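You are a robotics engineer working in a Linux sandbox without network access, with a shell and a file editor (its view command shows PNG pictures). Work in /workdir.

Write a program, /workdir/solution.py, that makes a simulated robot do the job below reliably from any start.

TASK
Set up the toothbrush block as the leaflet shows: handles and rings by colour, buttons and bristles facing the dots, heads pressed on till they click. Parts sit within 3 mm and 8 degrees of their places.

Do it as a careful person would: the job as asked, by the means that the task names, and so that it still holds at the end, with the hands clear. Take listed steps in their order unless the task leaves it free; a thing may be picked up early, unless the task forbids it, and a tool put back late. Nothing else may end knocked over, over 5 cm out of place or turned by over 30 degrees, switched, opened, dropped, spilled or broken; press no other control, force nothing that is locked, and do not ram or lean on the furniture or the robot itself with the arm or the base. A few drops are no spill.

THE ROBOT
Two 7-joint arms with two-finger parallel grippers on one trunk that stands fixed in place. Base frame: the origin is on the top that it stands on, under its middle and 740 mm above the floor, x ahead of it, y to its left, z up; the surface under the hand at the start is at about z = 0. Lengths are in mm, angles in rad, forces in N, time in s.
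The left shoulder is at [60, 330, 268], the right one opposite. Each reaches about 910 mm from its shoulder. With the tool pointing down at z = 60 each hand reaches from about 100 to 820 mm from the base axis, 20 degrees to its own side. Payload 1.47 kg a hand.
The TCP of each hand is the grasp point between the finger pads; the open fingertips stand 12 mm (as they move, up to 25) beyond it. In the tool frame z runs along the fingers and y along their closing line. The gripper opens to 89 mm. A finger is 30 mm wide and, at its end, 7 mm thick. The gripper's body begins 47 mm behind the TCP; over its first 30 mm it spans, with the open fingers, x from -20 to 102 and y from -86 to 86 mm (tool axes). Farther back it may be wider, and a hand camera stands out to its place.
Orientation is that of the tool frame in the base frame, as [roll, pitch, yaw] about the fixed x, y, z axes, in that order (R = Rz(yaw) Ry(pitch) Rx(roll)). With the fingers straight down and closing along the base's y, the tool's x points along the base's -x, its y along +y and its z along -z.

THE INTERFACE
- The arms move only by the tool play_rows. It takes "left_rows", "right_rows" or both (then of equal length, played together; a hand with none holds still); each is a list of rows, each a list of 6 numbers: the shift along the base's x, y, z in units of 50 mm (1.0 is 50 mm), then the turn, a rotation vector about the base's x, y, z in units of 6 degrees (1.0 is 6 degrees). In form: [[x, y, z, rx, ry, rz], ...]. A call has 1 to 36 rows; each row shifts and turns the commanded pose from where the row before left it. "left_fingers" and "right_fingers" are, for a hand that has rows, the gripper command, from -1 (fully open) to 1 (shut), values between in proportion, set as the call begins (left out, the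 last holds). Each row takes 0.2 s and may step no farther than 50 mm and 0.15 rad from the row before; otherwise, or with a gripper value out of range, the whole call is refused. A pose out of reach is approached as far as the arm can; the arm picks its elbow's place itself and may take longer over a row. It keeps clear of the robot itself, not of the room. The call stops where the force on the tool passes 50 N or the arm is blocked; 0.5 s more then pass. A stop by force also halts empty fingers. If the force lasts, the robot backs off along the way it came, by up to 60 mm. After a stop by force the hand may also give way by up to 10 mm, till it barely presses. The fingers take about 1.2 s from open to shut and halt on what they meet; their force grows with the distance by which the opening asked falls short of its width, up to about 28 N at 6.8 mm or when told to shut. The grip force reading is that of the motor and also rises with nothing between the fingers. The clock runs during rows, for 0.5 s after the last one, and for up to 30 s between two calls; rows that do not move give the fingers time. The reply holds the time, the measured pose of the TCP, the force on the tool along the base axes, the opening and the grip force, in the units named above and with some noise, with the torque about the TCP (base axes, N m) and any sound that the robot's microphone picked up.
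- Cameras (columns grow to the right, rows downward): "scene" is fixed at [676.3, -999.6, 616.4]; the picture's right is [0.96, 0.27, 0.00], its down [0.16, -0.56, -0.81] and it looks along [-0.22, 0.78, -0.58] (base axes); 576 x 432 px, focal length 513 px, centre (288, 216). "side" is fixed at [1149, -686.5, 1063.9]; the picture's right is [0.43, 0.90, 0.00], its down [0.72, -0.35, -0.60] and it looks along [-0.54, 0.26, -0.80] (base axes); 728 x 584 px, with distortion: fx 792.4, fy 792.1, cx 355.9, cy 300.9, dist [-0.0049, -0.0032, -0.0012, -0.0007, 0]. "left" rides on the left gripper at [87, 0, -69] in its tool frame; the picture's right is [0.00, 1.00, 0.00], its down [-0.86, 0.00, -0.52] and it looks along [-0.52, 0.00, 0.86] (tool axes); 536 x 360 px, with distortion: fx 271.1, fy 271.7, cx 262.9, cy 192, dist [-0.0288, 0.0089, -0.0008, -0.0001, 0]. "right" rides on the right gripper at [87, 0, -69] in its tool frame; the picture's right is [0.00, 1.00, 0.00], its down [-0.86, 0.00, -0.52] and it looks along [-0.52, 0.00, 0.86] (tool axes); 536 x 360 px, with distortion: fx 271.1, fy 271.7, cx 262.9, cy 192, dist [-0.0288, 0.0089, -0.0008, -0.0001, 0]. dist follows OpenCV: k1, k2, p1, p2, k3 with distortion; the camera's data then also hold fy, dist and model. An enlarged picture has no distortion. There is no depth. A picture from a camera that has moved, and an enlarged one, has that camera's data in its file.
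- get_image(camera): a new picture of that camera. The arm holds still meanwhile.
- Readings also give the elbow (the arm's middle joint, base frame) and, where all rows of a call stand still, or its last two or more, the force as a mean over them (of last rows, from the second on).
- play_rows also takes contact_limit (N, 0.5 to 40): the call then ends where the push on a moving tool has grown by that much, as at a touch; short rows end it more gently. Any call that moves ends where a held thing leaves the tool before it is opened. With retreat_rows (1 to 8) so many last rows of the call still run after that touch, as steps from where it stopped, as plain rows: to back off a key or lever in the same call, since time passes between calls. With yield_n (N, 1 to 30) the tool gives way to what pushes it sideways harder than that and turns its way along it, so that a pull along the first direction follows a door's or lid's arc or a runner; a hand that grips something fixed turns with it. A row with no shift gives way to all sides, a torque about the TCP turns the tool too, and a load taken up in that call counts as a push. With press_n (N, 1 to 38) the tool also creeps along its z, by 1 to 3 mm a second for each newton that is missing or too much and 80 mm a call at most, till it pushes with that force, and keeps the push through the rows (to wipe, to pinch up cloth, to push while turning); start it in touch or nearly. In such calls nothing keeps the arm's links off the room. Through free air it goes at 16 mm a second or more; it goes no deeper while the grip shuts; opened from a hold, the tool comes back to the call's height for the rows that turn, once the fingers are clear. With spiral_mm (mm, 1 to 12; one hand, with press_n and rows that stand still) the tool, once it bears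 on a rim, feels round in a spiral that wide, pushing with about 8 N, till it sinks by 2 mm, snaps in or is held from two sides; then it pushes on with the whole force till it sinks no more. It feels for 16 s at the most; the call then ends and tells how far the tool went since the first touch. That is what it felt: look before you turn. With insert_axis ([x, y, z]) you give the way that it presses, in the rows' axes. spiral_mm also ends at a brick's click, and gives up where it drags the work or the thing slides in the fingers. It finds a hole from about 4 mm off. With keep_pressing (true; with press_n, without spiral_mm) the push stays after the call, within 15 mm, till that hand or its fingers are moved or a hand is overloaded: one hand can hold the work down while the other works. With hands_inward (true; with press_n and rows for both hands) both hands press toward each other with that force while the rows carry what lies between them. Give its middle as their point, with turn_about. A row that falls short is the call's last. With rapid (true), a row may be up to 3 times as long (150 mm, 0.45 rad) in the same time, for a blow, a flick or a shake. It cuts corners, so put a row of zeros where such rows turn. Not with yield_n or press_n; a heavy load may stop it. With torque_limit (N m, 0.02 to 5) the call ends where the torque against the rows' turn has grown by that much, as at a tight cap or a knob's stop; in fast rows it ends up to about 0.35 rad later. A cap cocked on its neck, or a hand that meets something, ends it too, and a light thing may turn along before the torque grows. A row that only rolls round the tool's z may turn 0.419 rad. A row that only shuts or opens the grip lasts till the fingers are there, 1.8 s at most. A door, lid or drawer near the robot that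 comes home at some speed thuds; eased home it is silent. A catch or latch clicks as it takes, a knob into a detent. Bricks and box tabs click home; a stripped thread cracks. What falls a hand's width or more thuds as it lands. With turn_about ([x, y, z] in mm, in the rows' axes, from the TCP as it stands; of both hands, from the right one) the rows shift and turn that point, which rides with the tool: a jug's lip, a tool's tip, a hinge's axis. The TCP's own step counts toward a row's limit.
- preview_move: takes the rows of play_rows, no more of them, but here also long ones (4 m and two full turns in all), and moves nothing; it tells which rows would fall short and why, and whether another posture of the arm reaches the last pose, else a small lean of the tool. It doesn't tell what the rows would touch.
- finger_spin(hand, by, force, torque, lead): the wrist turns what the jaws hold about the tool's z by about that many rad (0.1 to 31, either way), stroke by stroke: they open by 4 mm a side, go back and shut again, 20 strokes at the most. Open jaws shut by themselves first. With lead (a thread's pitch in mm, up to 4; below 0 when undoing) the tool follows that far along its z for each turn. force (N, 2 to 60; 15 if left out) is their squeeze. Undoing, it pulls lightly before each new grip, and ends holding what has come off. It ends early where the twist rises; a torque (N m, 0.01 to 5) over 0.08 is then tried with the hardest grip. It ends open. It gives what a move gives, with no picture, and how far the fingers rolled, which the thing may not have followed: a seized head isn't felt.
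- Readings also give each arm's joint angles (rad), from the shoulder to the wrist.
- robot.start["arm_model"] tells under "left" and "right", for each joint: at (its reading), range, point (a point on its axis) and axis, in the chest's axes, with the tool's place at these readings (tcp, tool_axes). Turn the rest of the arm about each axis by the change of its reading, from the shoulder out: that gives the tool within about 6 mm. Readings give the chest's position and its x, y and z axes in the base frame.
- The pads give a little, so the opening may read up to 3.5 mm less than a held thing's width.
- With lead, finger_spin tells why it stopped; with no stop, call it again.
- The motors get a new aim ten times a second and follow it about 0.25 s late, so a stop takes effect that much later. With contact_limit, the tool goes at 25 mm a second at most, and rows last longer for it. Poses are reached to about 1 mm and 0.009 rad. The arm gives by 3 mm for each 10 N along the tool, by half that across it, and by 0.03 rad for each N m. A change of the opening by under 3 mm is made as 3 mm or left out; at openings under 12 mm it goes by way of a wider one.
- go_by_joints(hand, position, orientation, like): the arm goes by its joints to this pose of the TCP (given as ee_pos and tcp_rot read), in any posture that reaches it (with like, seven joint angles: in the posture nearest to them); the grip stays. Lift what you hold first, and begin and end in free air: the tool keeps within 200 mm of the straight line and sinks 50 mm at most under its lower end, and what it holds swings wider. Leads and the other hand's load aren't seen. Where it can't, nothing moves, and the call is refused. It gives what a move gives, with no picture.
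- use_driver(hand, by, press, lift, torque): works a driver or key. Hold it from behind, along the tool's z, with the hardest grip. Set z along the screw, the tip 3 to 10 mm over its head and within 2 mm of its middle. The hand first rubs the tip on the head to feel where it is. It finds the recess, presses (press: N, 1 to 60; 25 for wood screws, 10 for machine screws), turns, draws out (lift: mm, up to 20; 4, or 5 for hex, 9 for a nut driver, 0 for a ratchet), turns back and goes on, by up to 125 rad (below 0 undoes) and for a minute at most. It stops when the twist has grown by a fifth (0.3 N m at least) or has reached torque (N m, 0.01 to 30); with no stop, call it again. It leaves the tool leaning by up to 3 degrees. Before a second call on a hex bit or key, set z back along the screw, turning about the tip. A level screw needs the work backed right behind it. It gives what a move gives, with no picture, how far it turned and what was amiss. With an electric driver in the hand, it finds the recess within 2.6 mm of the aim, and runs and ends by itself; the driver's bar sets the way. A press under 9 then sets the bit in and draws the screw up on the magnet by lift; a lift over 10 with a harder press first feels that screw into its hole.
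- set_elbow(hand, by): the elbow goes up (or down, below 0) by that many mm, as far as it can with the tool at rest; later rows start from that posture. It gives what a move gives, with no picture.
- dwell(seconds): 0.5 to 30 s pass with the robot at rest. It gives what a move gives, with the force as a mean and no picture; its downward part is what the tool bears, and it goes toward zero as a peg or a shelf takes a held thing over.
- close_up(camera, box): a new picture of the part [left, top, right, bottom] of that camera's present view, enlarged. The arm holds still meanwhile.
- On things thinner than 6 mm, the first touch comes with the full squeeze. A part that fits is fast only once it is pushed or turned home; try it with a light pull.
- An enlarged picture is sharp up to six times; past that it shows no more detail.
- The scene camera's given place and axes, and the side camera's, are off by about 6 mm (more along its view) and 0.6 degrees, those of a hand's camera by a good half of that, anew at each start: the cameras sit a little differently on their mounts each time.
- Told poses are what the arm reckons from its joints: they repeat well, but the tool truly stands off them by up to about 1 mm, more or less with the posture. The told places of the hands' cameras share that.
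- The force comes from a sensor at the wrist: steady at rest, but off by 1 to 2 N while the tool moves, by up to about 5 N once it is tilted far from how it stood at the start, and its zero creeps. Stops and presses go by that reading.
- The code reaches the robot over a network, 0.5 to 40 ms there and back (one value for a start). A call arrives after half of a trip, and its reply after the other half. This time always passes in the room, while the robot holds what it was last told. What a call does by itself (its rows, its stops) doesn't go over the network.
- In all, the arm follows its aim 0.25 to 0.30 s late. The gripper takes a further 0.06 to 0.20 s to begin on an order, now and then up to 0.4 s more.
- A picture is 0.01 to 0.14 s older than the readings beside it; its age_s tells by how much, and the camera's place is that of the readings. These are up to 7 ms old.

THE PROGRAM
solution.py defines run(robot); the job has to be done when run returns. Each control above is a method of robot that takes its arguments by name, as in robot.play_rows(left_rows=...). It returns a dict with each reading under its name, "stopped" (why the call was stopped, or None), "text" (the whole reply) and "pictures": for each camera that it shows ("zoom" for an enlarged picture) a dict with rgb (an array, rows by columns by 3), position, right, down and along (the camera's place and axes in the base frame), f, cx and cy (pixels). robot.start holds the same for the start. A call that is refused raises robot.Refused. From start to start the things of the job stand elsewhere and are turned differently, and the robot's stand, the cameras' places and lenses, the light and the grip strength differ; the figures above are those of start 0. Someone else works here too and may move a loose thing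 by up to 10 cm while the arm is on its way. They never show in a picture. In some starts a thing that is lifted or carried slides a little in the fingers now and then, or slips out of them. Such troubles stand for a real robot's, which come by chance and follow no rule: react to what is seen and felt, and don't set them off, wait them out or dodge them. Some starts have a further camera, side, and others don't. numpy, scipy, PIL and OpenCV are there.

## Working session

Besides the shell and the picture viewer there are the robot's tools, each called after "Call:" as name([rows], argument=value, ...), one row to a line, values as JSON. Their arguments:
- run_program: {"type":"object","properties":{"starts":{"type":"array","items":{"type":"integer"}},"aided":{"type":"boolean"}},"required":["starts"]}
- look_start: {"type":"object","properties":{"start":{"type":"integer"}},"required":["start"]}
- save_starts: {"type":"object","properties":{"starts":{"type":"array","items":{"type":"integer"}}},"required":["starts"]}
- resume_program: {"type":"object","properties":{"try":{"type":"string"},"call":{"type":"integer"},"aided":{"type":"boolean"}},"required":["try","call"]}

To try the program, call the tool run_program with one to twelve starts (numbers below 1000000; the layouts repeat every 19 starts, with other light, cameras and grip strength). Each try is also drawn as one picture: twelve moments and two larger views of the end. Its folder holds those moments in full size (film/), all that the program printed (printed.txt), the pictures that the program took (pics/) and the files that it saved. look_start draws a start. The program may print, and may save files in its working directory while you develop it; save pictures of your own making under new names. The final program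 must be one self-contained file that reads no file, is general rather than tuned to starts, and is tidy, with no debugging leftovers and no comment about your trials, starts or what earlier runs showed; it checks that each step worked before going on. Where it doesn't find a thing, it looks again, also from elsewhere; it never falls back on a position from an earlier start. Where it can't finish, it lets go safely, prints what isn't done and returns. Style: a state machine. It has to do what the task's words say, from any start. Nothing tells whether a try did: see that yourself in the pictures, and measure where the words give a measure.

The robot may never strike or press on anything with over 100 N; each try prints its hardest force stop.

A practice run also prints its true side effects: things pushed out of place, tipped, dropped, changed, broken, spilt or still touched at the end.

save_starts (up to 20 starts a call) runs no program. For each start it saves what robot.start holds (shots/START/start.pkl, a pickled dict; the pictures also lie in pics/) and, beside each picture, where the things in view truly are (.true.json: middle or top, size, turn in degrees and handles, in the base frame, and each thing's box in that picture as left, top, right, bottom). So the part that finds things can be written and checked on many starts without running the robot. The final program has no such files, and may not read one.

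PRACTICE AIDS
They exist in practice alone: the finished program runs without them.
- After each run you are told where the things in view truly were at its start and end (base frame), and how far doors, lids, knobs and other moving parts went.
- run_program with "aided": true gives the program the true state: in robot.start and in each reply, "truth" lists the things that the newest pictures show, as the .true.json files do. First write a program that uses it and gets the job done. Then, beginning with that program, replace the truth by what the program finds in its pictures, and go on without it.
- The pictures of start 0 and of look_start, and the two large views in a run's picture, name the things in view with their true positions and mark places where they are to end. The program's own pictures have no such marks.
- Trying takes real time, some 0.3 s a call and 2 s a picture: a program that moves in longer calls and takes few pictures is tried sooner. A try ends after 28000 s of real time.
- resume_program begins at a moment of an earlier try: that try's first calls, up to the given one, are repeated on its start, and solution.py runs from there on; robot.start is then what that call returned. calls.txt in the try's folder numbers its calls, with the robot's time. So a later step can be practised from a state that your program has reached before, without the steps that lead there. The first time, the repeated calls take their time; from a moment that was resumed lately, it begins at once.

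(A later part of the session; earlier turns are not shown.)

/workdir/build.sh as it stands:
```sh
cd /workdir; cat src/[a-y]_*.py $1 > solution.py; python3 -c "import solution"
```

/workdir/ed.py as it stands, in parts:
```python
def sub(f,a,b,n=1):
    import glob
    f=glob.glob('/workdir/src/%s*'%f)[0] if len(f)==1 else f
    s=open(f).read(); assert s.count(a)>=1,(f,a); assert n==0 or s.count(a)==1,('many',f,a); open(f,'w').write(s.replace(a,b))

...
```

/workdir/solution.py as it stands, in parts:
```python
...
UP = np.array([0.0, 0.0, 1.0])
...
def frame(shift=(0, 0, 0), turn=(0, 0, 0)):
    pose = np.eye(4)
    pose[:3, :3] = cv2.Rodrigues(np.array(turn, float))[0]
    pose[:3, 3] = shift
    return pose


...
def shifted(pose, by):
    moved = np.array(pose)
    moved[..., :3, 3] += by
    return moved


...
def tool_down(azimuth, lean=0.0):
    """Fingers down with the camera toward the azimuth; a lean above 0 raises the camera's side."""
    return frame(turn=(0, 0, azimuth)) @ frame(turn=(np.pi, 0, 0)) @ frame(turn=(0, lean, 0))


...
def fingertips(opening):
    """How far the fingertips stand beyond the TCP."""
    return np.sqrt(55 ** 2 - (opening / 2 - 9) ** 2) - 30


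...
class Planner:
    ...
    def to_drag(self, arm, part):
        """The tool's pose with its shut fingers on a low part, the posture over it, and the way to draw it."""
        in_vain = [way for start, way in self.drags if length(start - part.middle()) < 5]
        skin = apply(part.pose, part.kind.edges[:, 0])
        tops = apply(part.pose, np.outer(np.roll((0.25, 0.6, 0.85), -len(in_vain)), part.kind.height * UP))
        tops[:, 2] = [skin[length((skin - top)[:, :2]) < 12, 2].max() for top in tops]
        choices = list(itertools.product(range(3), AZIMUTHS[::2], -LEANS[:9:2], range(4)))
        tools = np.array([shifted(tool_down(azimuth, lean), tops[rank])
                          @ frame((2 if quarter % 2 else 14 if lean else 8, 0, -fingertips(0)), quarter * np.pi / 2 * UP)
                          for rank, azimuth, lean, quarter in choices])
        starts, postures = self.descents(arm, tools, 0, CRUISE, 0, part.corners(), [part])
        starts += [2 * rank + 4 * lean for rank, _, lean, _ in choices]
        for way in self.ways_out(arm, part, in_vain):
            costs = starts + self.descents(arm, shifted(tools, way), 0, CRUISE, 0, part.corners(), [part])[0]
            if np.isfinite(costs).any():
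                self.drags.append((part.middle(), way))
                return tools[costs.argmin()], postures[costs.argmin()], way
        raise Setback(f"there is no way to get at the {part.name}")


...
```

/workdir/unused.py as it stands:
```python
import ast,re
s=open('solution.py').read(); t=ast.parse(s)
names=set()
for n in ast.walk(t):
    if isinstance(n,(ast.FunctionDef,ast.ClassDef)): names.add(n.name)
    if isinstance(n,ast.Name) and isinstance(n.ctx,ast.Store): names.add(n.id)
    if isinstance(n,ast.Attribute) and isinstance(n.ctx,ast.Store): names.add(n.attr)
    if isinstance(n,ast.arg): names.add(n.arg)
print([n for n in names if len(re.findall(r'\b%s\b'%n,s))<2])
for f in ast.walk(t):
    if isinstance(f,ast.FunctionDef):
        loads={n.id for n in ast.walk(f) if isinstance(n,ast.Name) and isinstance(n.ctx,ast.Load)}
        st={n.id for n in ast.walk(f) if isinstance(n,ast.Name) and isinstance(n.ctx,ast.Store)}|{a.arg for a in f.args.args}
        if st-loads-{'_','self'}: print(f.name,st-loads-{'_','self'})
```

```bash
cd /workdir && grep -v "spot_parts" runs/045_start55/printed.txt | sed -n 178,310p | cut -c1-190
```

```text
  [134] #432 touch_up teal head 1 p0.87 s0.81 sh1.00 d -0.3 -0.5 0.0 err -0.5 0.3 1.4 y-67.3 t90.3/90
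  [135] #434 touch_up teal head 1 p0.85 s0.83 sh0.73 d 0.7 0.5 0.0 err 0.2 0.9 1.4 y-67.3 t90.3/90
    #439 grasp  [325.2, -389.7, 29.5] F [0.2, 0.1, 1.4] w 13.6  
DROP: teal brush's head over [ 243. -316.  196.]
    #447 place  [265.6, -314.6, 237.9] F [0.3, 0.1, 0.8] w 12.5  
PLACE teal brush's head #447 938s
  [136] #451 see_held teal head 2 p0.07 s0.32 sh0.17 d -0.0 -0.0 6.3 err 1.6 -3.0 56.0 y24.3 t0.3/2
  [137] #451 see_load teal ring 2 p0.27 s0.53 sh1.00 d -0.1 1.0 0.0 err 1.4 -1.6 0.0 y0.0 t0.0/1
    #452 move {'contact_limit': 8} [263.6, -314.1, 222.0] F [0.2, -0.1, 0.6] w 11.9 stopped in row 1 (right hand): TOUCH 
PLACE: the right hand did not get to its goal (stopped in row 1 (right hand): the force on the tool changed by as much as was asked; the commanded pose now lies on the row's line, as far alo
RECOVER teal brush's head #452 952s
    #453 put_back  [262.6, -314.2, 223.1] F [-0.4, -0.1, 0.5] w 11.9  
    #455 <genexpr>  [328.4, -395.6, 218.6] F [1.3, -7.3, 19.5] w 17.7  {'heard': 'snap'}
    #456 move {'contact_limit': 8} [329.4, -398.3, 217.9] F [-1.1, -1.4, 4.3] w 17.1 stopped in row 1 (right hand): TOUCH 
    #457 put_back {'contact_limit': 4} [329.4, -398.5, 218.7] F [-0.9, -1.7, 3.3] w 16.8 stopped in row 2 (right hand): TOUCH 
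    #458 let_go  [329.0, -397.4, 217.3] F [0.0, -0.2, 0.7] w 35.1  {'heard': 'thud'}
REVIEW teal brush's head #461 974s
  [138] #462 confirm block 1 p0.76 s0.98 sh0.81 d -0.7 -0.2 -0.0 err -0.7 0.0 -0.0 y0.3 t0.0/0
  [139] #465 confirm beaker 1 p0.94 s0.89 sh1.00 d -0.9 -0.4 0.0 err 0.0 0.5 -0.4 y0.0 t0.0/0
  [140] #471 confirm tube 1 p0.89 s0.91 sh1.00 d 2.3 -0.9 -0.0 err -0.2 0.6 -0.0 y-0.6 t0.0/0
  [141] #477 confirm pink cover 1 p1.00 s0.97 sh1.00 d -0.8 -0.3 0.0 err -0.4 1.0 -0.0 y0.0 t0.0/0
  [142] #480 confirm teal cover 1 p0.31 s0.15 sh1.00 d -0.5 -0.4 -0.0 err -10.6 0.2 -0.0 y-0.0 t0.0/0
  [143] #482 confirm teal cover 2 p0.29 s0.14 sh1.00 d 0.1 -0.5 0.0 err -9.9 0.1 -0.0 y0.0 t0.0/0
  [144] #484 confirm teal cover 3 p0.37 s0.16 sh1.00 d 3.4 -4.7 -0.0 err -6.7 -4.1 -0.0 y-0.0 t0.0/0
  [145] #485 confirm pink head 1 p0.90 s0.84 sh0.89 d -2.4 -1.4 0.0 err 0.6 0.8 0.4 y-2.6 t0.0/0
  [146] #488 confirm teal head 1 p0.20 s0.27 sh1.00 d -0.5 -0.2 0.0 err -62.1 89.1 183.8 y-78.6 t89.0/90
  [147] #491 confirm teal head 2 p0.17 s0.14 sh1.00 d -1.6 -0.3 -0.0 err -62.6 89.0 183.8 y-77.6 t89.0/90
  [148] #494 confirm teal head 3 p0.17 s0.09 sh1.00 d -1.4 1.2 0.0 err -62.7 90.5 183.8 y-78.1 t89.0/90
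  [149] #495 confirm pink ring 1 p0.44 s0.81 sh0.86 d 1.8 -1.1 0.0 err 0.8 0.6 0.0 y-0.0 t0.0/180
  [150] #496 confirm teal ring 1 p0.05 s0.00 sh0.47 d 0.6 2.9 0.0 err -140.1 150.2 130.0 y-0.0 t0.0/90
  [151] #498 confirm teal ring 2 p0.22 s0.06 sh0.83 d -4.0 5.0 0.0 err -144.6 152.4 130.0 y0.0 t0.0/90
  [152] #500 confirm teal ring 3 p0.11 s0.05 sh0.75 d 0.7 -1.0 0.0 err -139.9 146.4 130.0 y-0.0 t0.0/90
SURVEY teal brush's head #500 1023s
MEASURE teal brush's head #511 1080s
  [162] #513 measure teal ring 1 p0.31 s0.26 sh1.00 d 16.6 16.5 0.0 err -124.1 163.9 130.0 y-0.0 t1.1/90
MEASURE: the teal ring is not where it was expected
RECOVER teal ring #513 1082s
REVIEW teal ring #515 1083s
  [163] #516 confirm block 1 p0.81 s0.96 sh0.69 d -0.3 -0.1 -0.0 err -0.3 0.1 -0.0 y0.3 t0.0/0
  [164] #519 confirm beaker 1 p0.94 s0.89 sh1.00 d -0.5 -0.5 0.0 err 0.4 0.4 -0.4 y0.0 t0.0/0
  [165] #525 confirm tube 1 p0.89 s0.92 sh1.00 d 2.4 -0.9 -0.0 err -0.1 0.6 -0.0 y-0.6 t0.0/0
  [166] #531 confirm pink cover 1 p1.00 s0.97 sh1.00 d -1.1 -0.2 -0.0 err -0.7 1.1 -0.0 y-0.0 t0.0/0
  [167] #534 confirm teal cover 1 p0.79 s0.99 sh1.00 d -0.5 1.4 -0.0 err 0.3 1.2 -0.0 y-0.0 t0.0/0
  [168] #535 confirm pink head 1 p0.89 s0.85 sh0.99 d -3.3 -1.3 -0.0 err -0.3 0.9 0.3 y0.2 t0.0/0
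  [169] #536 confirm teal head 1 p0.64 s0.33 sh1.00 d -6.1 1.7 0.0 err -2.3 -0.2 -5.9 y-50.3 t87.8/90
  [170] #538 confirm teal head 2 p0.50 s0.46 sh1.00 d 1.4 5.3 -0.0 err 3.6 3.1 -5.9 y-52.9 t87.8/90
  [171] #540 confirm teal head 3 p0.48 s0.38 sh1.00 d -3.7 -1.4 0.0 err -0.8 -3.5 -5.9 y-51.8 t87.8/90
  [172] #542 confirm pink ring 1 p0.63 s0.77 sh0.83 d 0.9 -0.6 0.0 err -0.1 1.1 0.0 y-0.0 t0.0/180
  [173] #543 confirm teal handle 1 p0.13 s0.11 sh0.84 d -0.1 3.4 -0.0 err -130.7 95.8 73.0 y-160.1 t0.0/90
  [174] #545 confirm teal handle 2 p0.11 s0.08 sh0.87 d -0.2 1.1 0.0 err -130.8 93.5 73.0 y-161.0 t0.0/90
  [175] #547 confirm teal handle 3 p0.15 s0.09 sh0.87 d 0.2 0.2 0.0 err -130.4 92.6 73.0 y-160.7 t0.0/90
SURVEY teal ring #547 1123s
MEASURE teal ring #612 1308s
  [235] #614 measure teal handle 1 p0.17 s0.07 sh0.84 d -9.7 -7.8 0.0 err -140.6 84.7 73.0 y-8.7 t0.4/90
MEASURE: the teal handle is not where it was expected
RECOVER teal handle #614 1312s
REVIEW teal handle #616 1314s
  [236] #617 confirm block 1 p0.82 s0.97 sh0.91 d -0.6 -0.1 0.1 err -0.6 0.2 0.1 y0.3 t0.0/0
  [237] #620 confirm beaker 1 p0.97 s0.92 sh1.00 d -0.3 0.0 0.1 err 0.6 1.0 -0.4 y-0.0 t0.0/0
  [238] #625 confirm tube 1 p0.89 s0.91 sh1.00 d 2.4 -0.9 -0.0 err -0.1 0.6 -0.0 y-0.6 t0.0/0
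  [239] #630 confirm pink cover 1 p1.00 s0.97 sh1.00 d -0.9 -0.1 0.0 err -0.6 1.2 -0.0 y0.0 t0.0/0
  [240] #633 confirm teal cover 1 p0.79 s0.98 sh1.00 d -0.8 1.6 -0.0 err 0.0 1.4 -0.0 y0.0 t0.0/0
  [241] #634 confirm pink head 1 p0.90 s0.85 sh0.96 d -3.5 -1.3 -0.0 err -0.5 0.8 0.3 y0.3 t0.0/0
  [242] #635 confirm teal head 1 p0.72 s0.75 sh1.00 d 1.9 -0.1 -0.0 err 1.8 0.5 4.2 y-43.4 t88.3/90
  [243] #637 confirm pink ring 1 p0.59 s0.83 sh0.78 d 1.5 -1.6 0.0 err 0.5 0.1 0.0 y-0.0 t0.0/180
  [244] #638 confirm teal ring 1 p0.14 s0.10 sh1.00 d 0.2 -0.9 -0.0 err -22.2 147.3 21.0 y0.0 t78.2/90
  [245] #640 confirm teal ring 2 p0.37 s0.40 sh1.00 d 0.2 -2.7 -0.0 err -22.1 145.6 21.0 y0.0 t78.2/90
  [246] #642 confirm teal ring 3 p0.29 s0.27 sh1.00 d 0.2 -2.7 -0.0 err -22.1 145.6 21.0 y-0.0 t78.2/90
SURVEY teal handle #642 1346s
  [247] #648 <genexpr> teal handle 3 p0.86 s0.70 sh0.90 d -2.5 4.5 6.2 err -0.5 -0.1 1.8 y170.8 t88.1/90
  [248] #648 <genexpr> teal handle 3 p0.84 s0.76 sh0.90 d -2.0 4.1 -2.3 err 0.7 0.3 -0.7 y172.2 t89.6/90
  [249] #648 <genexpr> teal handle 3 p0.84 s0.74 sh0.90 d 5.6 7.1 -10.2 err 0.5 0.1 -0.2 y163.2 t89.3/90
  [250] #648 <genexpr> teal handle 3 p0.84 s0.78 sh0.93 d -1.9 0.8 -6.4 err 0.7 0.3 -0.9 y171.5 t89.7/90
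  [251] #648 <genexpr> teal handle 3 p0.84 s0.76 sh0.90 d 5.5 2.5 -2.4 err 0.7 0.3 -0.8 y165.0 t89.6/90
  [252] #648 <genexpr> teal handle 3 p0.84 s0.76 sh0.90 d 5.8 1.2 -14.2 err 0.7 0.3 -0.9 y165.1 t89.7/90
  [253] #648 <genexpr> teal handle 3 p0.87 s0.68 sh0.90 d -6.1 1.1 5.7 err -0.3 -0.0 1.8 y173.9 t87.8/90
  [254] #648 <genexpr> teal handle 3 p0.84 s0.76 sh0.90 d -1.8 2.7 9.5 err 0.8 0.3 -0.7 y170.8 t89.5/90
  [255] #648 <genexpr> teal handle 3 p0.69 s0.50 sh1.00 d 1.6 1.1 1.4 err -5.4 26.0 1.8 y166.7 t90.4/90
  [256] #648 <genexpr> teal handle 3 p0.85 s0.76 sh0.91 d -5.7 -0.5 1.6 err 0.8 0.3 -0.7 y175.8 t89.5/90
  [257] #648 <genexpr> teal handle 3 p0.69 s0.50 sh1.00 d 3.5 1.4 -2.7 err -4.9 25.9 1.3 y169.8 t90.7/90
  [258] #648 <genexpr> teal handle 3 p0.63 s0.47 sh0.92 d 0.9 0.7 5.5 err -5.4 -6.7 11.1 y166.6 t104.1/90
  [259] #648 <genexpr> teal handle 3 p0.61 s0.50 sh0.92 d -2.2 1.7 3.7 err -6.6 -7.4 13.4 y167.2 t106.8/90
  [260] #648 <genexpr> teal handle 3 p0.84 s0.77 sh0.90 d -1.8 2.7 -14.2 err 0.7 0.3 -0.9 y170.7 t89.7/90
  [261] #648 <genexpr> teal handle 3 p0.69 s0.50 sh1.00 d -4.1 -1.0 9.3 err -4.9 26.0 1.5 y163.8 t90.6/90
  [262] #648 <genexpr> teal handle 3 p0.67 s0.51 sh1.00 d 3.1 1.5 5.5 err -5.4 26.0 2.0 y177.3 t90.3/90
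  [263] #648 <genexpr> teal handle 3 p0.67 s0.50 sh1.00 d 9.3 0.2 -14.2 err -4.8 25.9 1.5 y177.9 t90.9/90
  [264] #648 <genexpr> teal handle 3 p0.83 s0.75 sh0.90 d 2.0 3.2 5.5 err 0.9 0.3 -0.8 y163.3 t89.5/90
  [265] #648 <genexpr> teal handle 3 p0.55 s0.42 sh1.00 d -2.6 1.6 7.6 err 1.6 1.1 7.3 y170.5 t82.6/90
  [266] #648 <genexpr> teal handle 3 p0.84 s0.77 sh0.90 d 5.2 4.1 -25.1 err 0.5 0.1 -0.5 y163.6 t89.9/90
  [267] #648 <genexpr> teal handle 3 p0.68 s0.46 sh1.00 d -4.1 1.0 -3.4 err -4.5 24.1 -0.7 y157.5 t91.6/90
  [268] #648 <genexpr> teal handle 3 p0.87 s0.68 sh0.90 d -6.1 0.2 9.3 err -0.3 -0.0 2.0 y174.5 t87.7/90
  [269] #648 <genexpr> teal handle 3 p0.69 s0.51 sh1.00 d 1.7 -1.5 12.9 err -5.0 26.1 1.6 y168.2 t90.3/90
  [270] #648 <genexpr> teal handle 3 p0.67 s0.51 sh1.00 d 5.2 2.8 1.5 err -5.3 26.0 1.9 y178.1 t90.5/90
MEASURE teal handle #689 1455s
  [306] #692 measure teal handle 1 p0.97 s0.69 sh0.76 d -0.3 1.4 2.5 err 0.6 1.7 -0.9 y-37.1 t91.4/90
  [307] #694 measure teal handle 2 p0.97 s0.91 sh0.78 d -0.3 -0.8 -0.0 err 0.2 0.9 1.2 y-43.4 t89.9/90
MAKE_PLAN teal handle #694 1466s
  plan right 13.3 (42, 27, 8, 0, None, 9, None) lean 66 [-0.4 -0.3  0.   2.4  0.4  1.3  0.8] [-0.1 -0.   0.   2.2  0.5  1.   1.4] RELAY [ 522. -251.   13.]
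PICK teal handle #694 1480s
  [308] #697 touch_up teal handle 1 p1.00 s0.95 sh0.35 d -0.4 -0.6 0.0 err -0.2 0.3 1.2 y-43.7 t89.9/90
  [309] #699 touch_up teal handle 1 p0.96 s0.92 sh0.61 d -0.4 -1.7 0.0 err -0.3 -0.8 1.2 y-43.7 t89.9/90
    #703 move {'contact_limit': 3} [367.1, -380.3, 28.6] F [0.3, 0.2, 1.1] w 35.7 stopped in row 7 (right hand): TOUCH 
    #704 grasp  [367.0, -380.5, 29.1] F [-1.0, 0.1, 2.5] w 26.4  
PLACE teal handle #706 1504s
  [310] #710 see_held teal handle 2 p0.71 s0.79 sh0.92 d -0.4 -2.2 0.2 err -1.8 -1.9 2.3 y-44.9 t90.4/90
    #711 move {'contact_limit': 4} [513.9, -297.5, 35.2] F [0.0, 0.3, -0.8] w 26.4  
    #712 set_down {'contact_limit': 3} [514.3, -297.3, 29.7] F [0.5, 0.3, 1.0] w 26.4 stopped in row 10 (right hand): TOUCH 
MEASURE teal handle #716 1528s
  [311] #718 measure teal handle 1 p0.86 s0.84 sh1.00 d 1.1 4.1 0.1 err -0.5 0.9 0.3 y-43.1 t89.5/89
  [312] #720 measure teal handle 2 p0.87 s0.79 sh1.00 d 0.3 -0.1 0.2 err -0.1 0.8 0.7 y-43.0 t89.4/89
MAKE_PLAN teal handle #720 1538s
  plan right 12.3 (85, 27, 8, -6, None, 9, None) lean 54 [-0.3 -0.   0.   2.2  0.7  1.1 -2. ] [-0.3  0.7  0.   1.1  0.5  2.2  0.6] RELAY [ 508. -328.    0.]
PICK teal handle #720 1562s
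  [313] #724 touch_up teal handle 1 p0.79 s0.74 sh1.00 d -0.1 -0.1 0.0 err -0.2 0.7 0.7 y-43.3 t89.4/89
  [314] #726 touch_up teal handle 1 p0.90 s0.74 sh0.92 d 0.2 0.4 0.0 err 0.0 1.1 0.7 y-43.3 t89.4/89
    #735 grasp  [508.3, -334.7, 31.4] F [0.3, 0.4, 1.2] w 26.4  
PLACE teal handle #737 1592s
  [315] #742 see_held teal handle 2 p0.88 s0.77 sh0.66 d -0.2 -0.2 0.1 err 0.5 -0.1 0.1 y0.8 t0.2/0
    #743 move {'contact_limit': 4} [521.5, -338.8, 96.2] F [0.3, 0.2, 0.5] w 26.4  
    #744 set_down {'contact_limit': 3} [521.2, -338.7, 88.8] F [0.1, 0.0, 2.1] w 26.4 stopped in row 13 (right hand): TOUCH 
MEASURE teal handle #748 1625s
  [316] #751 measure teal handle 1 p0.74 s0.69 sh1.00 d -0.0 1.3 0.0 err -0.1 0.9 0.0 y-0.8 t0.3/0
  [317] #753 measure teal handle 2 p0.67 s0.65 sh1.00 d -0.3 -0.4 0.7 err -0.4 0.5 0.7 y-0.8 t0.3/0
MAKE_PLAN teal handle #753 1635s
  plan right 2.8 (108, 26, 10, 0, None, 9, None) lean 12 [ 0.1  0.1  0.   1.7 -0.1  1.5 -0.5] [ 0.3 -0.9  0.   2.5 -0.1  1.7 -0.8] 
PICK teal handle #753 1637s
  [318] #756 touch_up teal handle 1 p0.56 s0.64 sh1.00 d 0.1 0.1 0.0 err -0.3 0.6 0.0 y-0.5 t0.0/0
  [319] #758 touch_up teal handle 1 p0.59 s0.60 sh1.00 d -0.2 -0.2 0.0 err -0.5 0.4 0.0 y-0.5 t0.0/0
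    #760 move {'contact_limit': 5} [510.4, -325.7, 158.7] F [0.1, 0.4, 1.2] w 35.1 stopped in row 15 (right hand): TOUCH 
PICK: the right hand did not get to its goal (stopped in row 15 (right hand): the force on the tool changed by as much as was asked; the commanded pose now lies on the row's line, as far alo
RECOVER teal handle #760 1648s
REVIEW teal handle #764 1651s
  [320] #765 confirm block 1 p0.80 s0.97 sh0.83 d -0.7 0.8 0.1 err -0.7 1.0 0.1 y0.2 t0.0/0
```

```bash
cd /workdir && grep -v "spot_parts" runs/045_start56/printed.txt | sed -n 493,630p | cut -c1-190
```

```text
  [316] #1034 touch_up pink cover 1 p1.00 s0.99 sh1.00 d 0.2 0.2 0.0 err 0.4 -0.5 0.0 y-0.0 t0.0/0
    #1041 grasp  [691.7, -321.0, 36.5] F [0.2, -0.3, 0.4] w 26.9  
DROP: pink brush's cover lift [ 693. -318.  181.]
    #1045 place  [691.3, -320.3, 217.6] F [0.4, -0.5, -0.1] w 38.8  {'heard': 'thud, thud'}
    #1047 place  [690.9, -320.2, 232.9] F [0.4, 0.0, -0.3] w 0.0  {'heard': 'thud'}
PLACE: the pink brush's cover is not where it was expected
RECOVER pink brush's cover #1047 2418s
REVIEW pink brush's cover #1051 2422s
  [317] #1054 confirm block 1 p0.85 s0.96 sh0.83 d -0.2 0.1 -0.0 err -0.4 0.5 -0.0 y0.1 t0.0/0
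  [318] #1057 confirm beaker 1 p0.94 s0.89 sh1.00 d 0.9 -0.1 -0.0 err 0.5 0.2 -0.6 y0.0 t0.0/0
  [319] #1062 confirm tube 1 p0.85 s0.90 sh1.00 d 0.1 -0.7 -0.0 err -0.0 -0.4 -0.0 y-1.0 t0.2/0
  [320] #1065 confirm pink head 1 p0.49 s0.71 sh1.00 d -0.9 0.3 -0.0 err -0.9 0.3 -0.2 y1.0 t0.0/0
  [321] #1067 confirm teal ring 1 p0.54 s0.82 sh0.82 d -0.5 -0.2 0.0 err -0.2 0.5 0.0 y-0.0 t0.0/0
SURVEY pink brush's cover #1067 2441s
MEASURE pink brush's cover #1087 2472s
  [337] #1090 measure pink cover 1 p0.86 s0.70 sh0.68 d -4.2 13.7 0.0 err -289.6 524.7 10.0 y0.0 t179.7/0
  [338] #1092 measure pink cover 2 p0.95 s0.55 sh0.64 d -7.0 2.9 -16.4 err -298.9 525.7 -6.2 y-0.0 t170.8/0
MAKE_PLAN pink brush's cover #1092 2480s
  plan right 35.9 (12, 27, 6, 6, None, 9, None) lean 134 [ 1.   0.3  0.   1.8  0.4  1.9 -2.6] [ 0.4 -0.   0.   2.2  0.5  1.6  0.6] RELAY [304. -98.  13.]
PICK pink brush's cover #1092 2505s
  [339] #1096 touch_up pink cover 1 p0.48 s0.42 sh0.10 d 1.4 -0.6 0.0 err -297.5 525.1 -6.2 y-0.0 t170.8/0
    #1097 move {'contact_limit': 10} [142.5, 32.7, 154.7] F [0.4, -1.0, 0.6] w 36.0 stopped in row 4 (right hand): TOUCH 
PICK: the right hand did not get to its goal (stopped in row 4 (right hand): the force on the tool changed by as much as was asked; the commanded pose now lies on the row's line, as far alon
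RECOVER pink brush's cover #1097 2519s
REVIEW pink brush's cover #1101 2523s
  [340] #1104 confirm block 1 p0.86 s0.94 sh0.60 d -0.5 -0.1 -0.1 err -0.6 0.3 -0.1 y0.2 t0.0/0
  [341] #1107 confirm beaker 1 p0.80 s0.83 sh1.00 d 0.7 -1.1 -0.0 err 0.3 -0.8 -0.6 y-0.0 t0.0/0
  [342] #1111 confirm tube 1 p0.86 s0.87 sh0.99 d -0.1 -0.9 0.0 err -0.3 -0.5 0.0 y-0.5 t0.2/0
  [343] #1114 confirm pink head 1 p0.49 s0.71 sh1.00 d -0.7 0.2 -0.0 err -0.7 0.2 -0.2 y1.3 t0.0/0
  [344] #1116 confirm teal ring 1 p0.54 s0.92 sh0.80 d -0.4 0.1 0.0 err -0.2 0.8 0.0 y-0.0 t0.0/0
SURVEY pink brush's cover #1116 2545s
MEASURE pink brush's cover #1116 2545s
  [345] #1119 measure pink cover 1 p0.94 s0.67 sh0.42 d -2.9 -1.0 0.2 err -299.1 527.0 -6.2 y0.0 t177.8/0
  [346] #1121 measure pink cover 2 p1.00 s0.59 sh0.51 d 1.4 -3.2 1.5 err -299.1 524.6 -4.6 y0.0 t174.7/0
MAKE_PLAN pink brush's cover #1121 2551s
  plan right 21.3 (12, 27, 6, -6, None, 9, None) lean 145 [1.3 0.1 0.  1.9 0.1 1.7 0. ] [ 0.3  0.1  0.   2.1  0.6  1.7 -2.6] RELAY [304. -98.  13.]
PICK pink brush's cover #1121 2569s
  [347] #1124 touch_up pink cover 1 p0.62 s0.67 sh0.09 d -0.4 -0.0 0.0 err -299.5 524.6 -4.6 y0.0 t174.7/0
    #1125 move {'contact_limit': 10} [131.1, 35.7, 152.2] F [0.4, -0.7, 0.5] w 36.4 stopped in row 5 (right hand): TOUCH 
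PICK: the right hand did not get to its goal (stopped in row 5 (right hand): the force on the tool changed by as much as was asked; the commanded pose now lies on the row's line, as far alon
RECOVER pink brush's cover #1125 2580s
REVIEW pink brush's cover #1129 2584s
  [348] #1131 confirm block 1 p0.90 s0.97 sh0.79 d -0.3 0.0 -0.0 err -0.4 0.4 -0.0 y0.1 t0.0/0
  [349] #1134 confirm beaker 1 p0.84 s0.90 sh1.00 d 0.6 -0.3 -0.0 err 0.2 -0.1 -0.6 y0.0 t0.0/0
  [350] #1139 confirm tube 1 p0.86 s0.90 sh0.98 d -0.1 -0.7 -0.0 err -0.2 -0.4 -0.0 y-0.3 t0.2/0
  [351] #1142 confirm pink head 1 p0.49 s0.75 sh1.00 d -0.9 0.3 -0.0 err -0.9 0.3 -0.2 y0.7 t0.0/0
  [352] #1144 confirm teal ring 1 p0.56 s0.84 sh0.80 d -0.4 0.1 0.0 err -0.2 0.8 0.0 y-0.0 t0.0/0
SURVEY pink brush's cover #1144 2599s
MEASURE pink brush's cover #1144 2600s
  [353] #1146 measure pink cover 1 p1.00 s0.72 sh0.65 d 1.7 -0.3 -0.1 err -298.4 524.8 -4.6 y-0.0 t171.4/0
  [354] #1148 measure pink cover 2 p1.00 s0.68 sh0.65 d 0.3 -0.2 0.5 err -298.2 524.5 -4.1 y-0.0 t171.2/0
MAKE_PLAN pink brush's cover #1148 2608s
  plan right 24.1 (12, 27, 6, -6, None, 9, None) lean 147 [ 1.4  0.1  0.   2.  -0.   1.6 -0.3] [ 0.3  0.2  0.   2.1  0.6  1.7 -2.6] RELAY [304. -98.  13.]
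PICK pink brush's cover #1148 2633s
  [355] #1151 touch_up pink cover 1 p0.91 s0.66 sh0.15 d 0.5 0.9 0.0 err -297.7 525.4 -4.1 y-0.0 t171.2/0
    #1152 move {'contact_limit': 10} [126.4, 36.0, 78.6] F [0.0, -0.5, 1.4] w 35.5 stopped in row 8 (right hand): TOUCH 
PICK: the right hand did not get to its goal (stopped in row 8 (right hand): the force on the tool changed by as much as was asked; the commanded pose now lies on the row's line, as far alon
RECOVER pink brush's cover #1152 2647s
REVIEW pink brush's cover #1156 2652s
  [356] #1159 confirm block 1 p0.91 s0.95 sh0.79 d -0.2 0.1 -0.0 err -0.4 0.5 -0.0 y0.1 t0.0/0
  [357] #1162 confirm beaker 1 p0.83 s0.90 sh1.00 d 0.5 -0.3 -0.0 err 0.1 -0.1 -0.6 y-0.0 t0.0/0
  [358] #1167 confirm tube 1 p0.86 s0.90 sh0.99 d 0.1 -0.0 -0.0 err -0.1 0.3 -0.0 y-0.1 t0.2/0
  [359] #1170 confirm pink head 1 p0.49 s0.72 sh1.00 d -0.8 0.3 -0.0 err -0.8 0.3 -0.2 y0.5 t0.0/0
  [360] #1172 confirm teal ring 1 p0.55 s0.83 sh0.80 d -0.3 0.2 0.0 err -0.0 0.8 0.0 y0.0 t0.0/0
SURVEY pink brush's cover #1172 2674s
MEASURE pink brush's cover #1172 2674s
  [361] #1174 measure pink cover 1 p1.00 s0.73 sh0.63 d 0.1 0.7 -0.0 err -298.2 525.3 -4.1 y0.0 t171.0/0
  [362] #1176 measure pink cover 2 p1.00 s0.68 sh0.64 d 0.0 0.1 -0.2 err -298.0 525.4 -4.3 y0.0 t171.3/0
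MAKE_PLAN pink brush's cover #1176 2681s
  plan right 25.7 (12, 27, 6, -6, None, 9, None) lean 147 [ 1.4  0.1  0.   2.  -0.   1.6 -0.3] [ 0.3  0.2  0.   2.1  0.6  1.7 -2.6] RELAY [304. -98.  13.]
PICK pink brush's cover #1176 2702s
  [363] #1179 touch_up pink cover 1 p0.98 s0.78 sh0.21 d 0.6 0.7 0.0 err -297.4 526.1 -4.3 y0.0 t171.3/0
    #1180 move {'contact_limit': 10} [125.7, 36.6, 87.1] F [0.4, -0.5, 0.7] w 36.4 stopped in row 8 (right hand): TOUCH 
PICK: the right hand did not get to its goal (stopped in row 8 (right hand): the force on the tool changed by as much as was asked; the commanded pose now lies on the row's line, as far alon
RECOVER pink brush's cover #1180 2716s
REVIEW pink brush's cover #1184 2720s
  [364] #1187 confirm block 1 p0.91 s0.95 sh0.78 d -0.4 0.1 -0.0 err -0.5 0.5 -0.0 y0.1 t0.0/0
  [365] #1190 confirm beaker 1 p0.84 s0.89 sh1.00 d 0.4 -0.2 -0.0 err 0.1 0.0 -0.6 y0.0 t0.0/0
  [366] #1195 confirm tube 1 p0.85 s0.90 sh0.98 d 0.0 -0.2 -0.0 err -0.2 0.1 -0.0 y0.1 t0.2/0
  [367] #1198 confirm pink head 1 p0.48 s0.73 sh1.00 d -0.8 0.3 -0.0 err -0.8 0.3 -0.2 y1.4 t0.0/0
  [368] #1200 confirm teal ring 1 p0.57 s0.88 sh0.79 d -0.6 0.1 0.0 err -0.3 0.7 0.0 y0.0 t0.0/0
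SURVEY pink brush's cover #1200 2740s
MEASURE pink brush's cover #1200 2741s
  [369] #1203 measure pink cover 1 p0.86 s0.64 sh0.68 d 0.6 0.8 0.0 err -297.1 526.2 -4.3 y-0.0 t171.8/0
  [370] #1205 measure pink cover 2 p0.98 s0.56 sh0.56 d -2.8 2.4 2.9 err -297.1 525.9 -1.6 y-0.0 t175.8/0
MAKE_PLAN pink brush's cover #1205 2750s
  plan right 21.1 (12, 27, 6, -6, None, 9, None) lean 135 [ 0.9 -0.4  0.   2.6  0.8  1.1  1.2] [ 0.3 -0.3  0.   2.5  0.7  1.4 -2.3] RELAY [ 299. -105.   13.]
PICK pink brush's cover #1205 2777s
  [371] #1208 touch_up pink cover 1 p0.00 s0.00 sh0.00 d 0.0 0.0 0.0 err -297.1 525.9 -1.6 y-0.0 t175.8/0
  [372] #1210 touch_up pink cover 1 p0.93 s0.85 sh0.42 d -0.8 -1.2 0.0 err -297.9 524.7 -1.6 y-0.0 t175.8/0
    #1217 grasp  [138.9, 11.0, 31.8] F [1.1, -0.4, 0.5] w 25.7  
PLACE pink brush's cover #1219 2805s
  [373] #1223 see_held pink cover 2 p-0.35 s0.87 sh0.71 d 0.8 -0.6 0.0 err -135.2 410.4 25.8 y0.0 t90.5/0
    #1224 move {'contact_limit': 4} [296.0, -102.0, 54.3] F [0.9, -0.2, 0.6] w 26.4 stopped in row 5 (right hand): TOUCH 
    #1225 set_down {'contact_limit': 3} [296.3, -101.9, 54.5] F [-0.1, 0.4, 1.3] w 26.4 stopped in row 3 (right hand): TOUCH 
MEASURE pink brush's cover #1229 2834s
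  [374] #1231 measure pink cover 1 p0.70 s0.38 sh1.00 d -19.4 -3.1 -18.1 err -144.7 393.8 -4.9 y-0.0 t2.8/0
  [375] #1233 measure pink cover 2 p0.63 s0.26 sh1.00 d 0.1 0.6 0.4 err -146.6 395.0 -4.7 y-0.0 t9.3/0
  [376] #1235 measure pink cover 3 p0.69 s0.26 sh1.00 d 0.6 2.3 1.1 err -147.3 394.7 -3.9 y-0.0 t15.1/0
  [377] #1237 measure pink cover 4 p0.71 s0.32 sh1.00 d -3.0 0.9 1.8 err -147.6 394.3 -1.9 y0.0 t12.2/0
  [378] #1239 measure pink cover 5 p0.63 s0.26 sh1.00 d 0.5 0.3 1.1 err -147.1 394.5 -0.9 y0.0 t12.3/0
MEASURE: the pink brush's cover is not where it was expected
RECOVER pink brush's cover #1240 2855s
REVIEW pink brush's cover #1244 2857s
  [379] #1245 confirm block 1 p0.82 s0.98 sh0.73 d -0.3 -0.1 -0.0 err -0.4 0.3 -0.0 y0.2 t0.0/0
  [380] #1248 confirm beaker 1 p0.93 s0.91 sh1.00 d 1.0 -0.2 -0.1 err 0.6 0.0 -0.7 y-0.0 t0.0/0
  [381] #1252 confirm tube 1 p0.10 s0.03 sh1.00 d 0.2 -0.4 0.0 err -197.9 150.0 53.0 y72.4 t0.2/96
  [382] #1254 confirm tube 2 p0.10 s0.03 sh1.00 d 0.7 0.2 0.0 err -197.5 150.6 53.0 y74.1 t0.2/96
  [383] #1257 confirm tube 3 p0.09 s0.02 sh1.00 d 0.5 0.6 0.0 err -197.7 150.9 53.0 y74.1 t0.2/96
  [384] #1261 confirm pink head 1 p0.54 s0.81 sh1.00 d 0.6 0.3 -0.0 err 0.6 0.4 -0.2 y-1.7 t0.0/0
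  [385] #1262 confirm teal ring 1 p0.59 s0.65 sh0.82 d -0.1 0.2 0.0 err 0.2 0.9 0.0 y-0.0 t0.0/0
SURVEY pink brush's cover #1262 2878s
MEASURE pink brush's cover #1425 3151s
  [516] #1427 measure pink cover 1 p0.53 s0.29 sh1.00 d 19.0 8.1 0.0 err 7.6 -22.0 30.0 y-0.0 t1.5/0
  [517] #1429 measure pink cover 2 p1.00 s0.95 sh0.69 d -7.7 23.9 -30.9 err -0.2 0.6 -0.9 y-0.0 t3.4/0
MAKE_PLAN pink brush's cover #1429 3158s
  plan right 0.9 (22, 27, 9, 0, None, 9, None) lean 0 [-0.4 -0.2  0.   2.3 -0.   1.1 -0.3] [ 0.5 -0.9  0.   2.6  0.   1.5 -0.6] 
PICK pink brush's cover #1429 3159s
  [518] #1432 touch_up pink cover 1 p0.86 s0.89 sh0.72 d 0.2 -0.4 0.0 err 0.0 0.2 0.0 y-0.0 t0.0/0
  [519] #1434 touch_up pink cover 1 p0.07 s0.00 sh0.60 d -7.0 -6.5 0.0 err 53.0 -29.3 0.0 y0.0 t0.0/0
PICK: the pink brush's cover is not where it was expected
RECOVER pink brush's cover #1434 3167s
REVIEW pink brush's cover #1438 3171s
  [520] #1440 confirm block 1 p0.90 s0.95 sh0.79 d -0.1 -0.0 -0.0 err -0.3 0.3 -0.0 y0.1 t0.0/0
  [521] #1443 confirm beaker 1 p0.83 s0.89 sh1.00 d 0.5 -0.3 -0.0 err 0.1 -0.1 -0.6 y-0.0 t0.0/0
  [522] #1446 confirm tube 1 p0.88 s0.60 sh1.00 d 1.2 -0.1 0.0 err 2.5 1.5 3.0 y15.3 t91.3/96
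  [523] #1449 confirm pink head 1 p0.50 s0.72 sh1.00 d -0.6 0.4 -0.0 err -0.6 0.4 -0.2 y1.6 t0.0/0
  [524] #1451 confirm teal ring 1 p0.53 s0.89 sh0.80 d -0.2 0.3 0.0 err 0.0 0.9 0.0 y0.0 t0.0/0
SURVEY pink brush's cover #1451 3187s
MEASURE pink brush's cover #1454 3192s
  [526] #1456 measure pink cover 1 p0.90 s0.93 sh1.00 d -0.2 -0.4 0.0 err 0.2 -0.3 0.0 y-0.0 t0.3/0
  [527] #1458 measure pink cover 2 p0.94 s0.94 sh1.00 d -0.1 -0.0 -0.3 err 0.2 -0.3 -0.3 y-0.0 t0.2/0
MAKE_PLAN pink brush's cover #1458 3198s
  plan right 0.9 (22, 27, 9, 0, None, 9, None) lean 0 [-0.5 -0.4  0.   2.5 -0.   1.1 -0.1] [ 0.5 -0.9  0.   2.6  0.   1.5 -0.6] 
PICK pink brush's cover #1458 3198s
  [528] #1461 touch_up pink cover 1 p0.88 s0.96 sh1.00 d 0.2 -0.2 0.0 err 0.3 -0.6 0.0 y-0.0 t0.0/0
  [529] #1463 touch_up pink cover 1 p1.00 s0.94 sh1.00 d -0.3 0.2 0.0 err 0.1 -0.4 0.0 y-0.0 t0.0/0
    #1471 grasp  [364.0, -480.6, 37.4] F [0.5, -0.3, 0.2] w 26.9  
```

```bash
cd /workdir && cat ed.py && python3 - <<'E'
from ed import *
sub('f','''        tools = np.array([shifted(tool_down(azimuth, lean), tops[rank])
                          @ frame((2 if quarter % 2 else 14 if lean else 8, 0, -fingertips(0)), quarter * np.pi / 2 * UP)
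                          for rank, azimuth, lean, quarter in choices])
''','''        tools = np.array([shifted(tool_down(azimuth, lean), tops[rank])
                          @ frame((2 if roll % 2 else 14 if lean else 8, 0, -fingertips(0)), roll * np.pi / 2 * UP)
                          for rank, azimuth, lean, roll in choices])
''')
E
sh build.sh; awk 'length>120' solution.py; python3 unused.py; wc solution.py
```

```text
def sub(f,a,b,n=1):
    import glob
    f=glob.glob('/workdir/src/%s*'%f)[0] if len(f)==1 else f
    s=open(f).read(); assert s.count(a)>=1,(f,a); assert n==0 or s.count(a)==1,('many',f,a); open(f,'w').write(s.replace(a,b))

def cut(f,a,b,new):
    import glob
    f=glob.glob('/workdir/src/%s*'%f)[0]; s=open(f).read(); i=s.index(a); j=s.index(b,i) if b else len(s)
    open(f,'w').write(s[:i]+new+s[j:])
['__post_init__']
likely_attitudes {'row'}
  2036  12840 106419 solution.py
```

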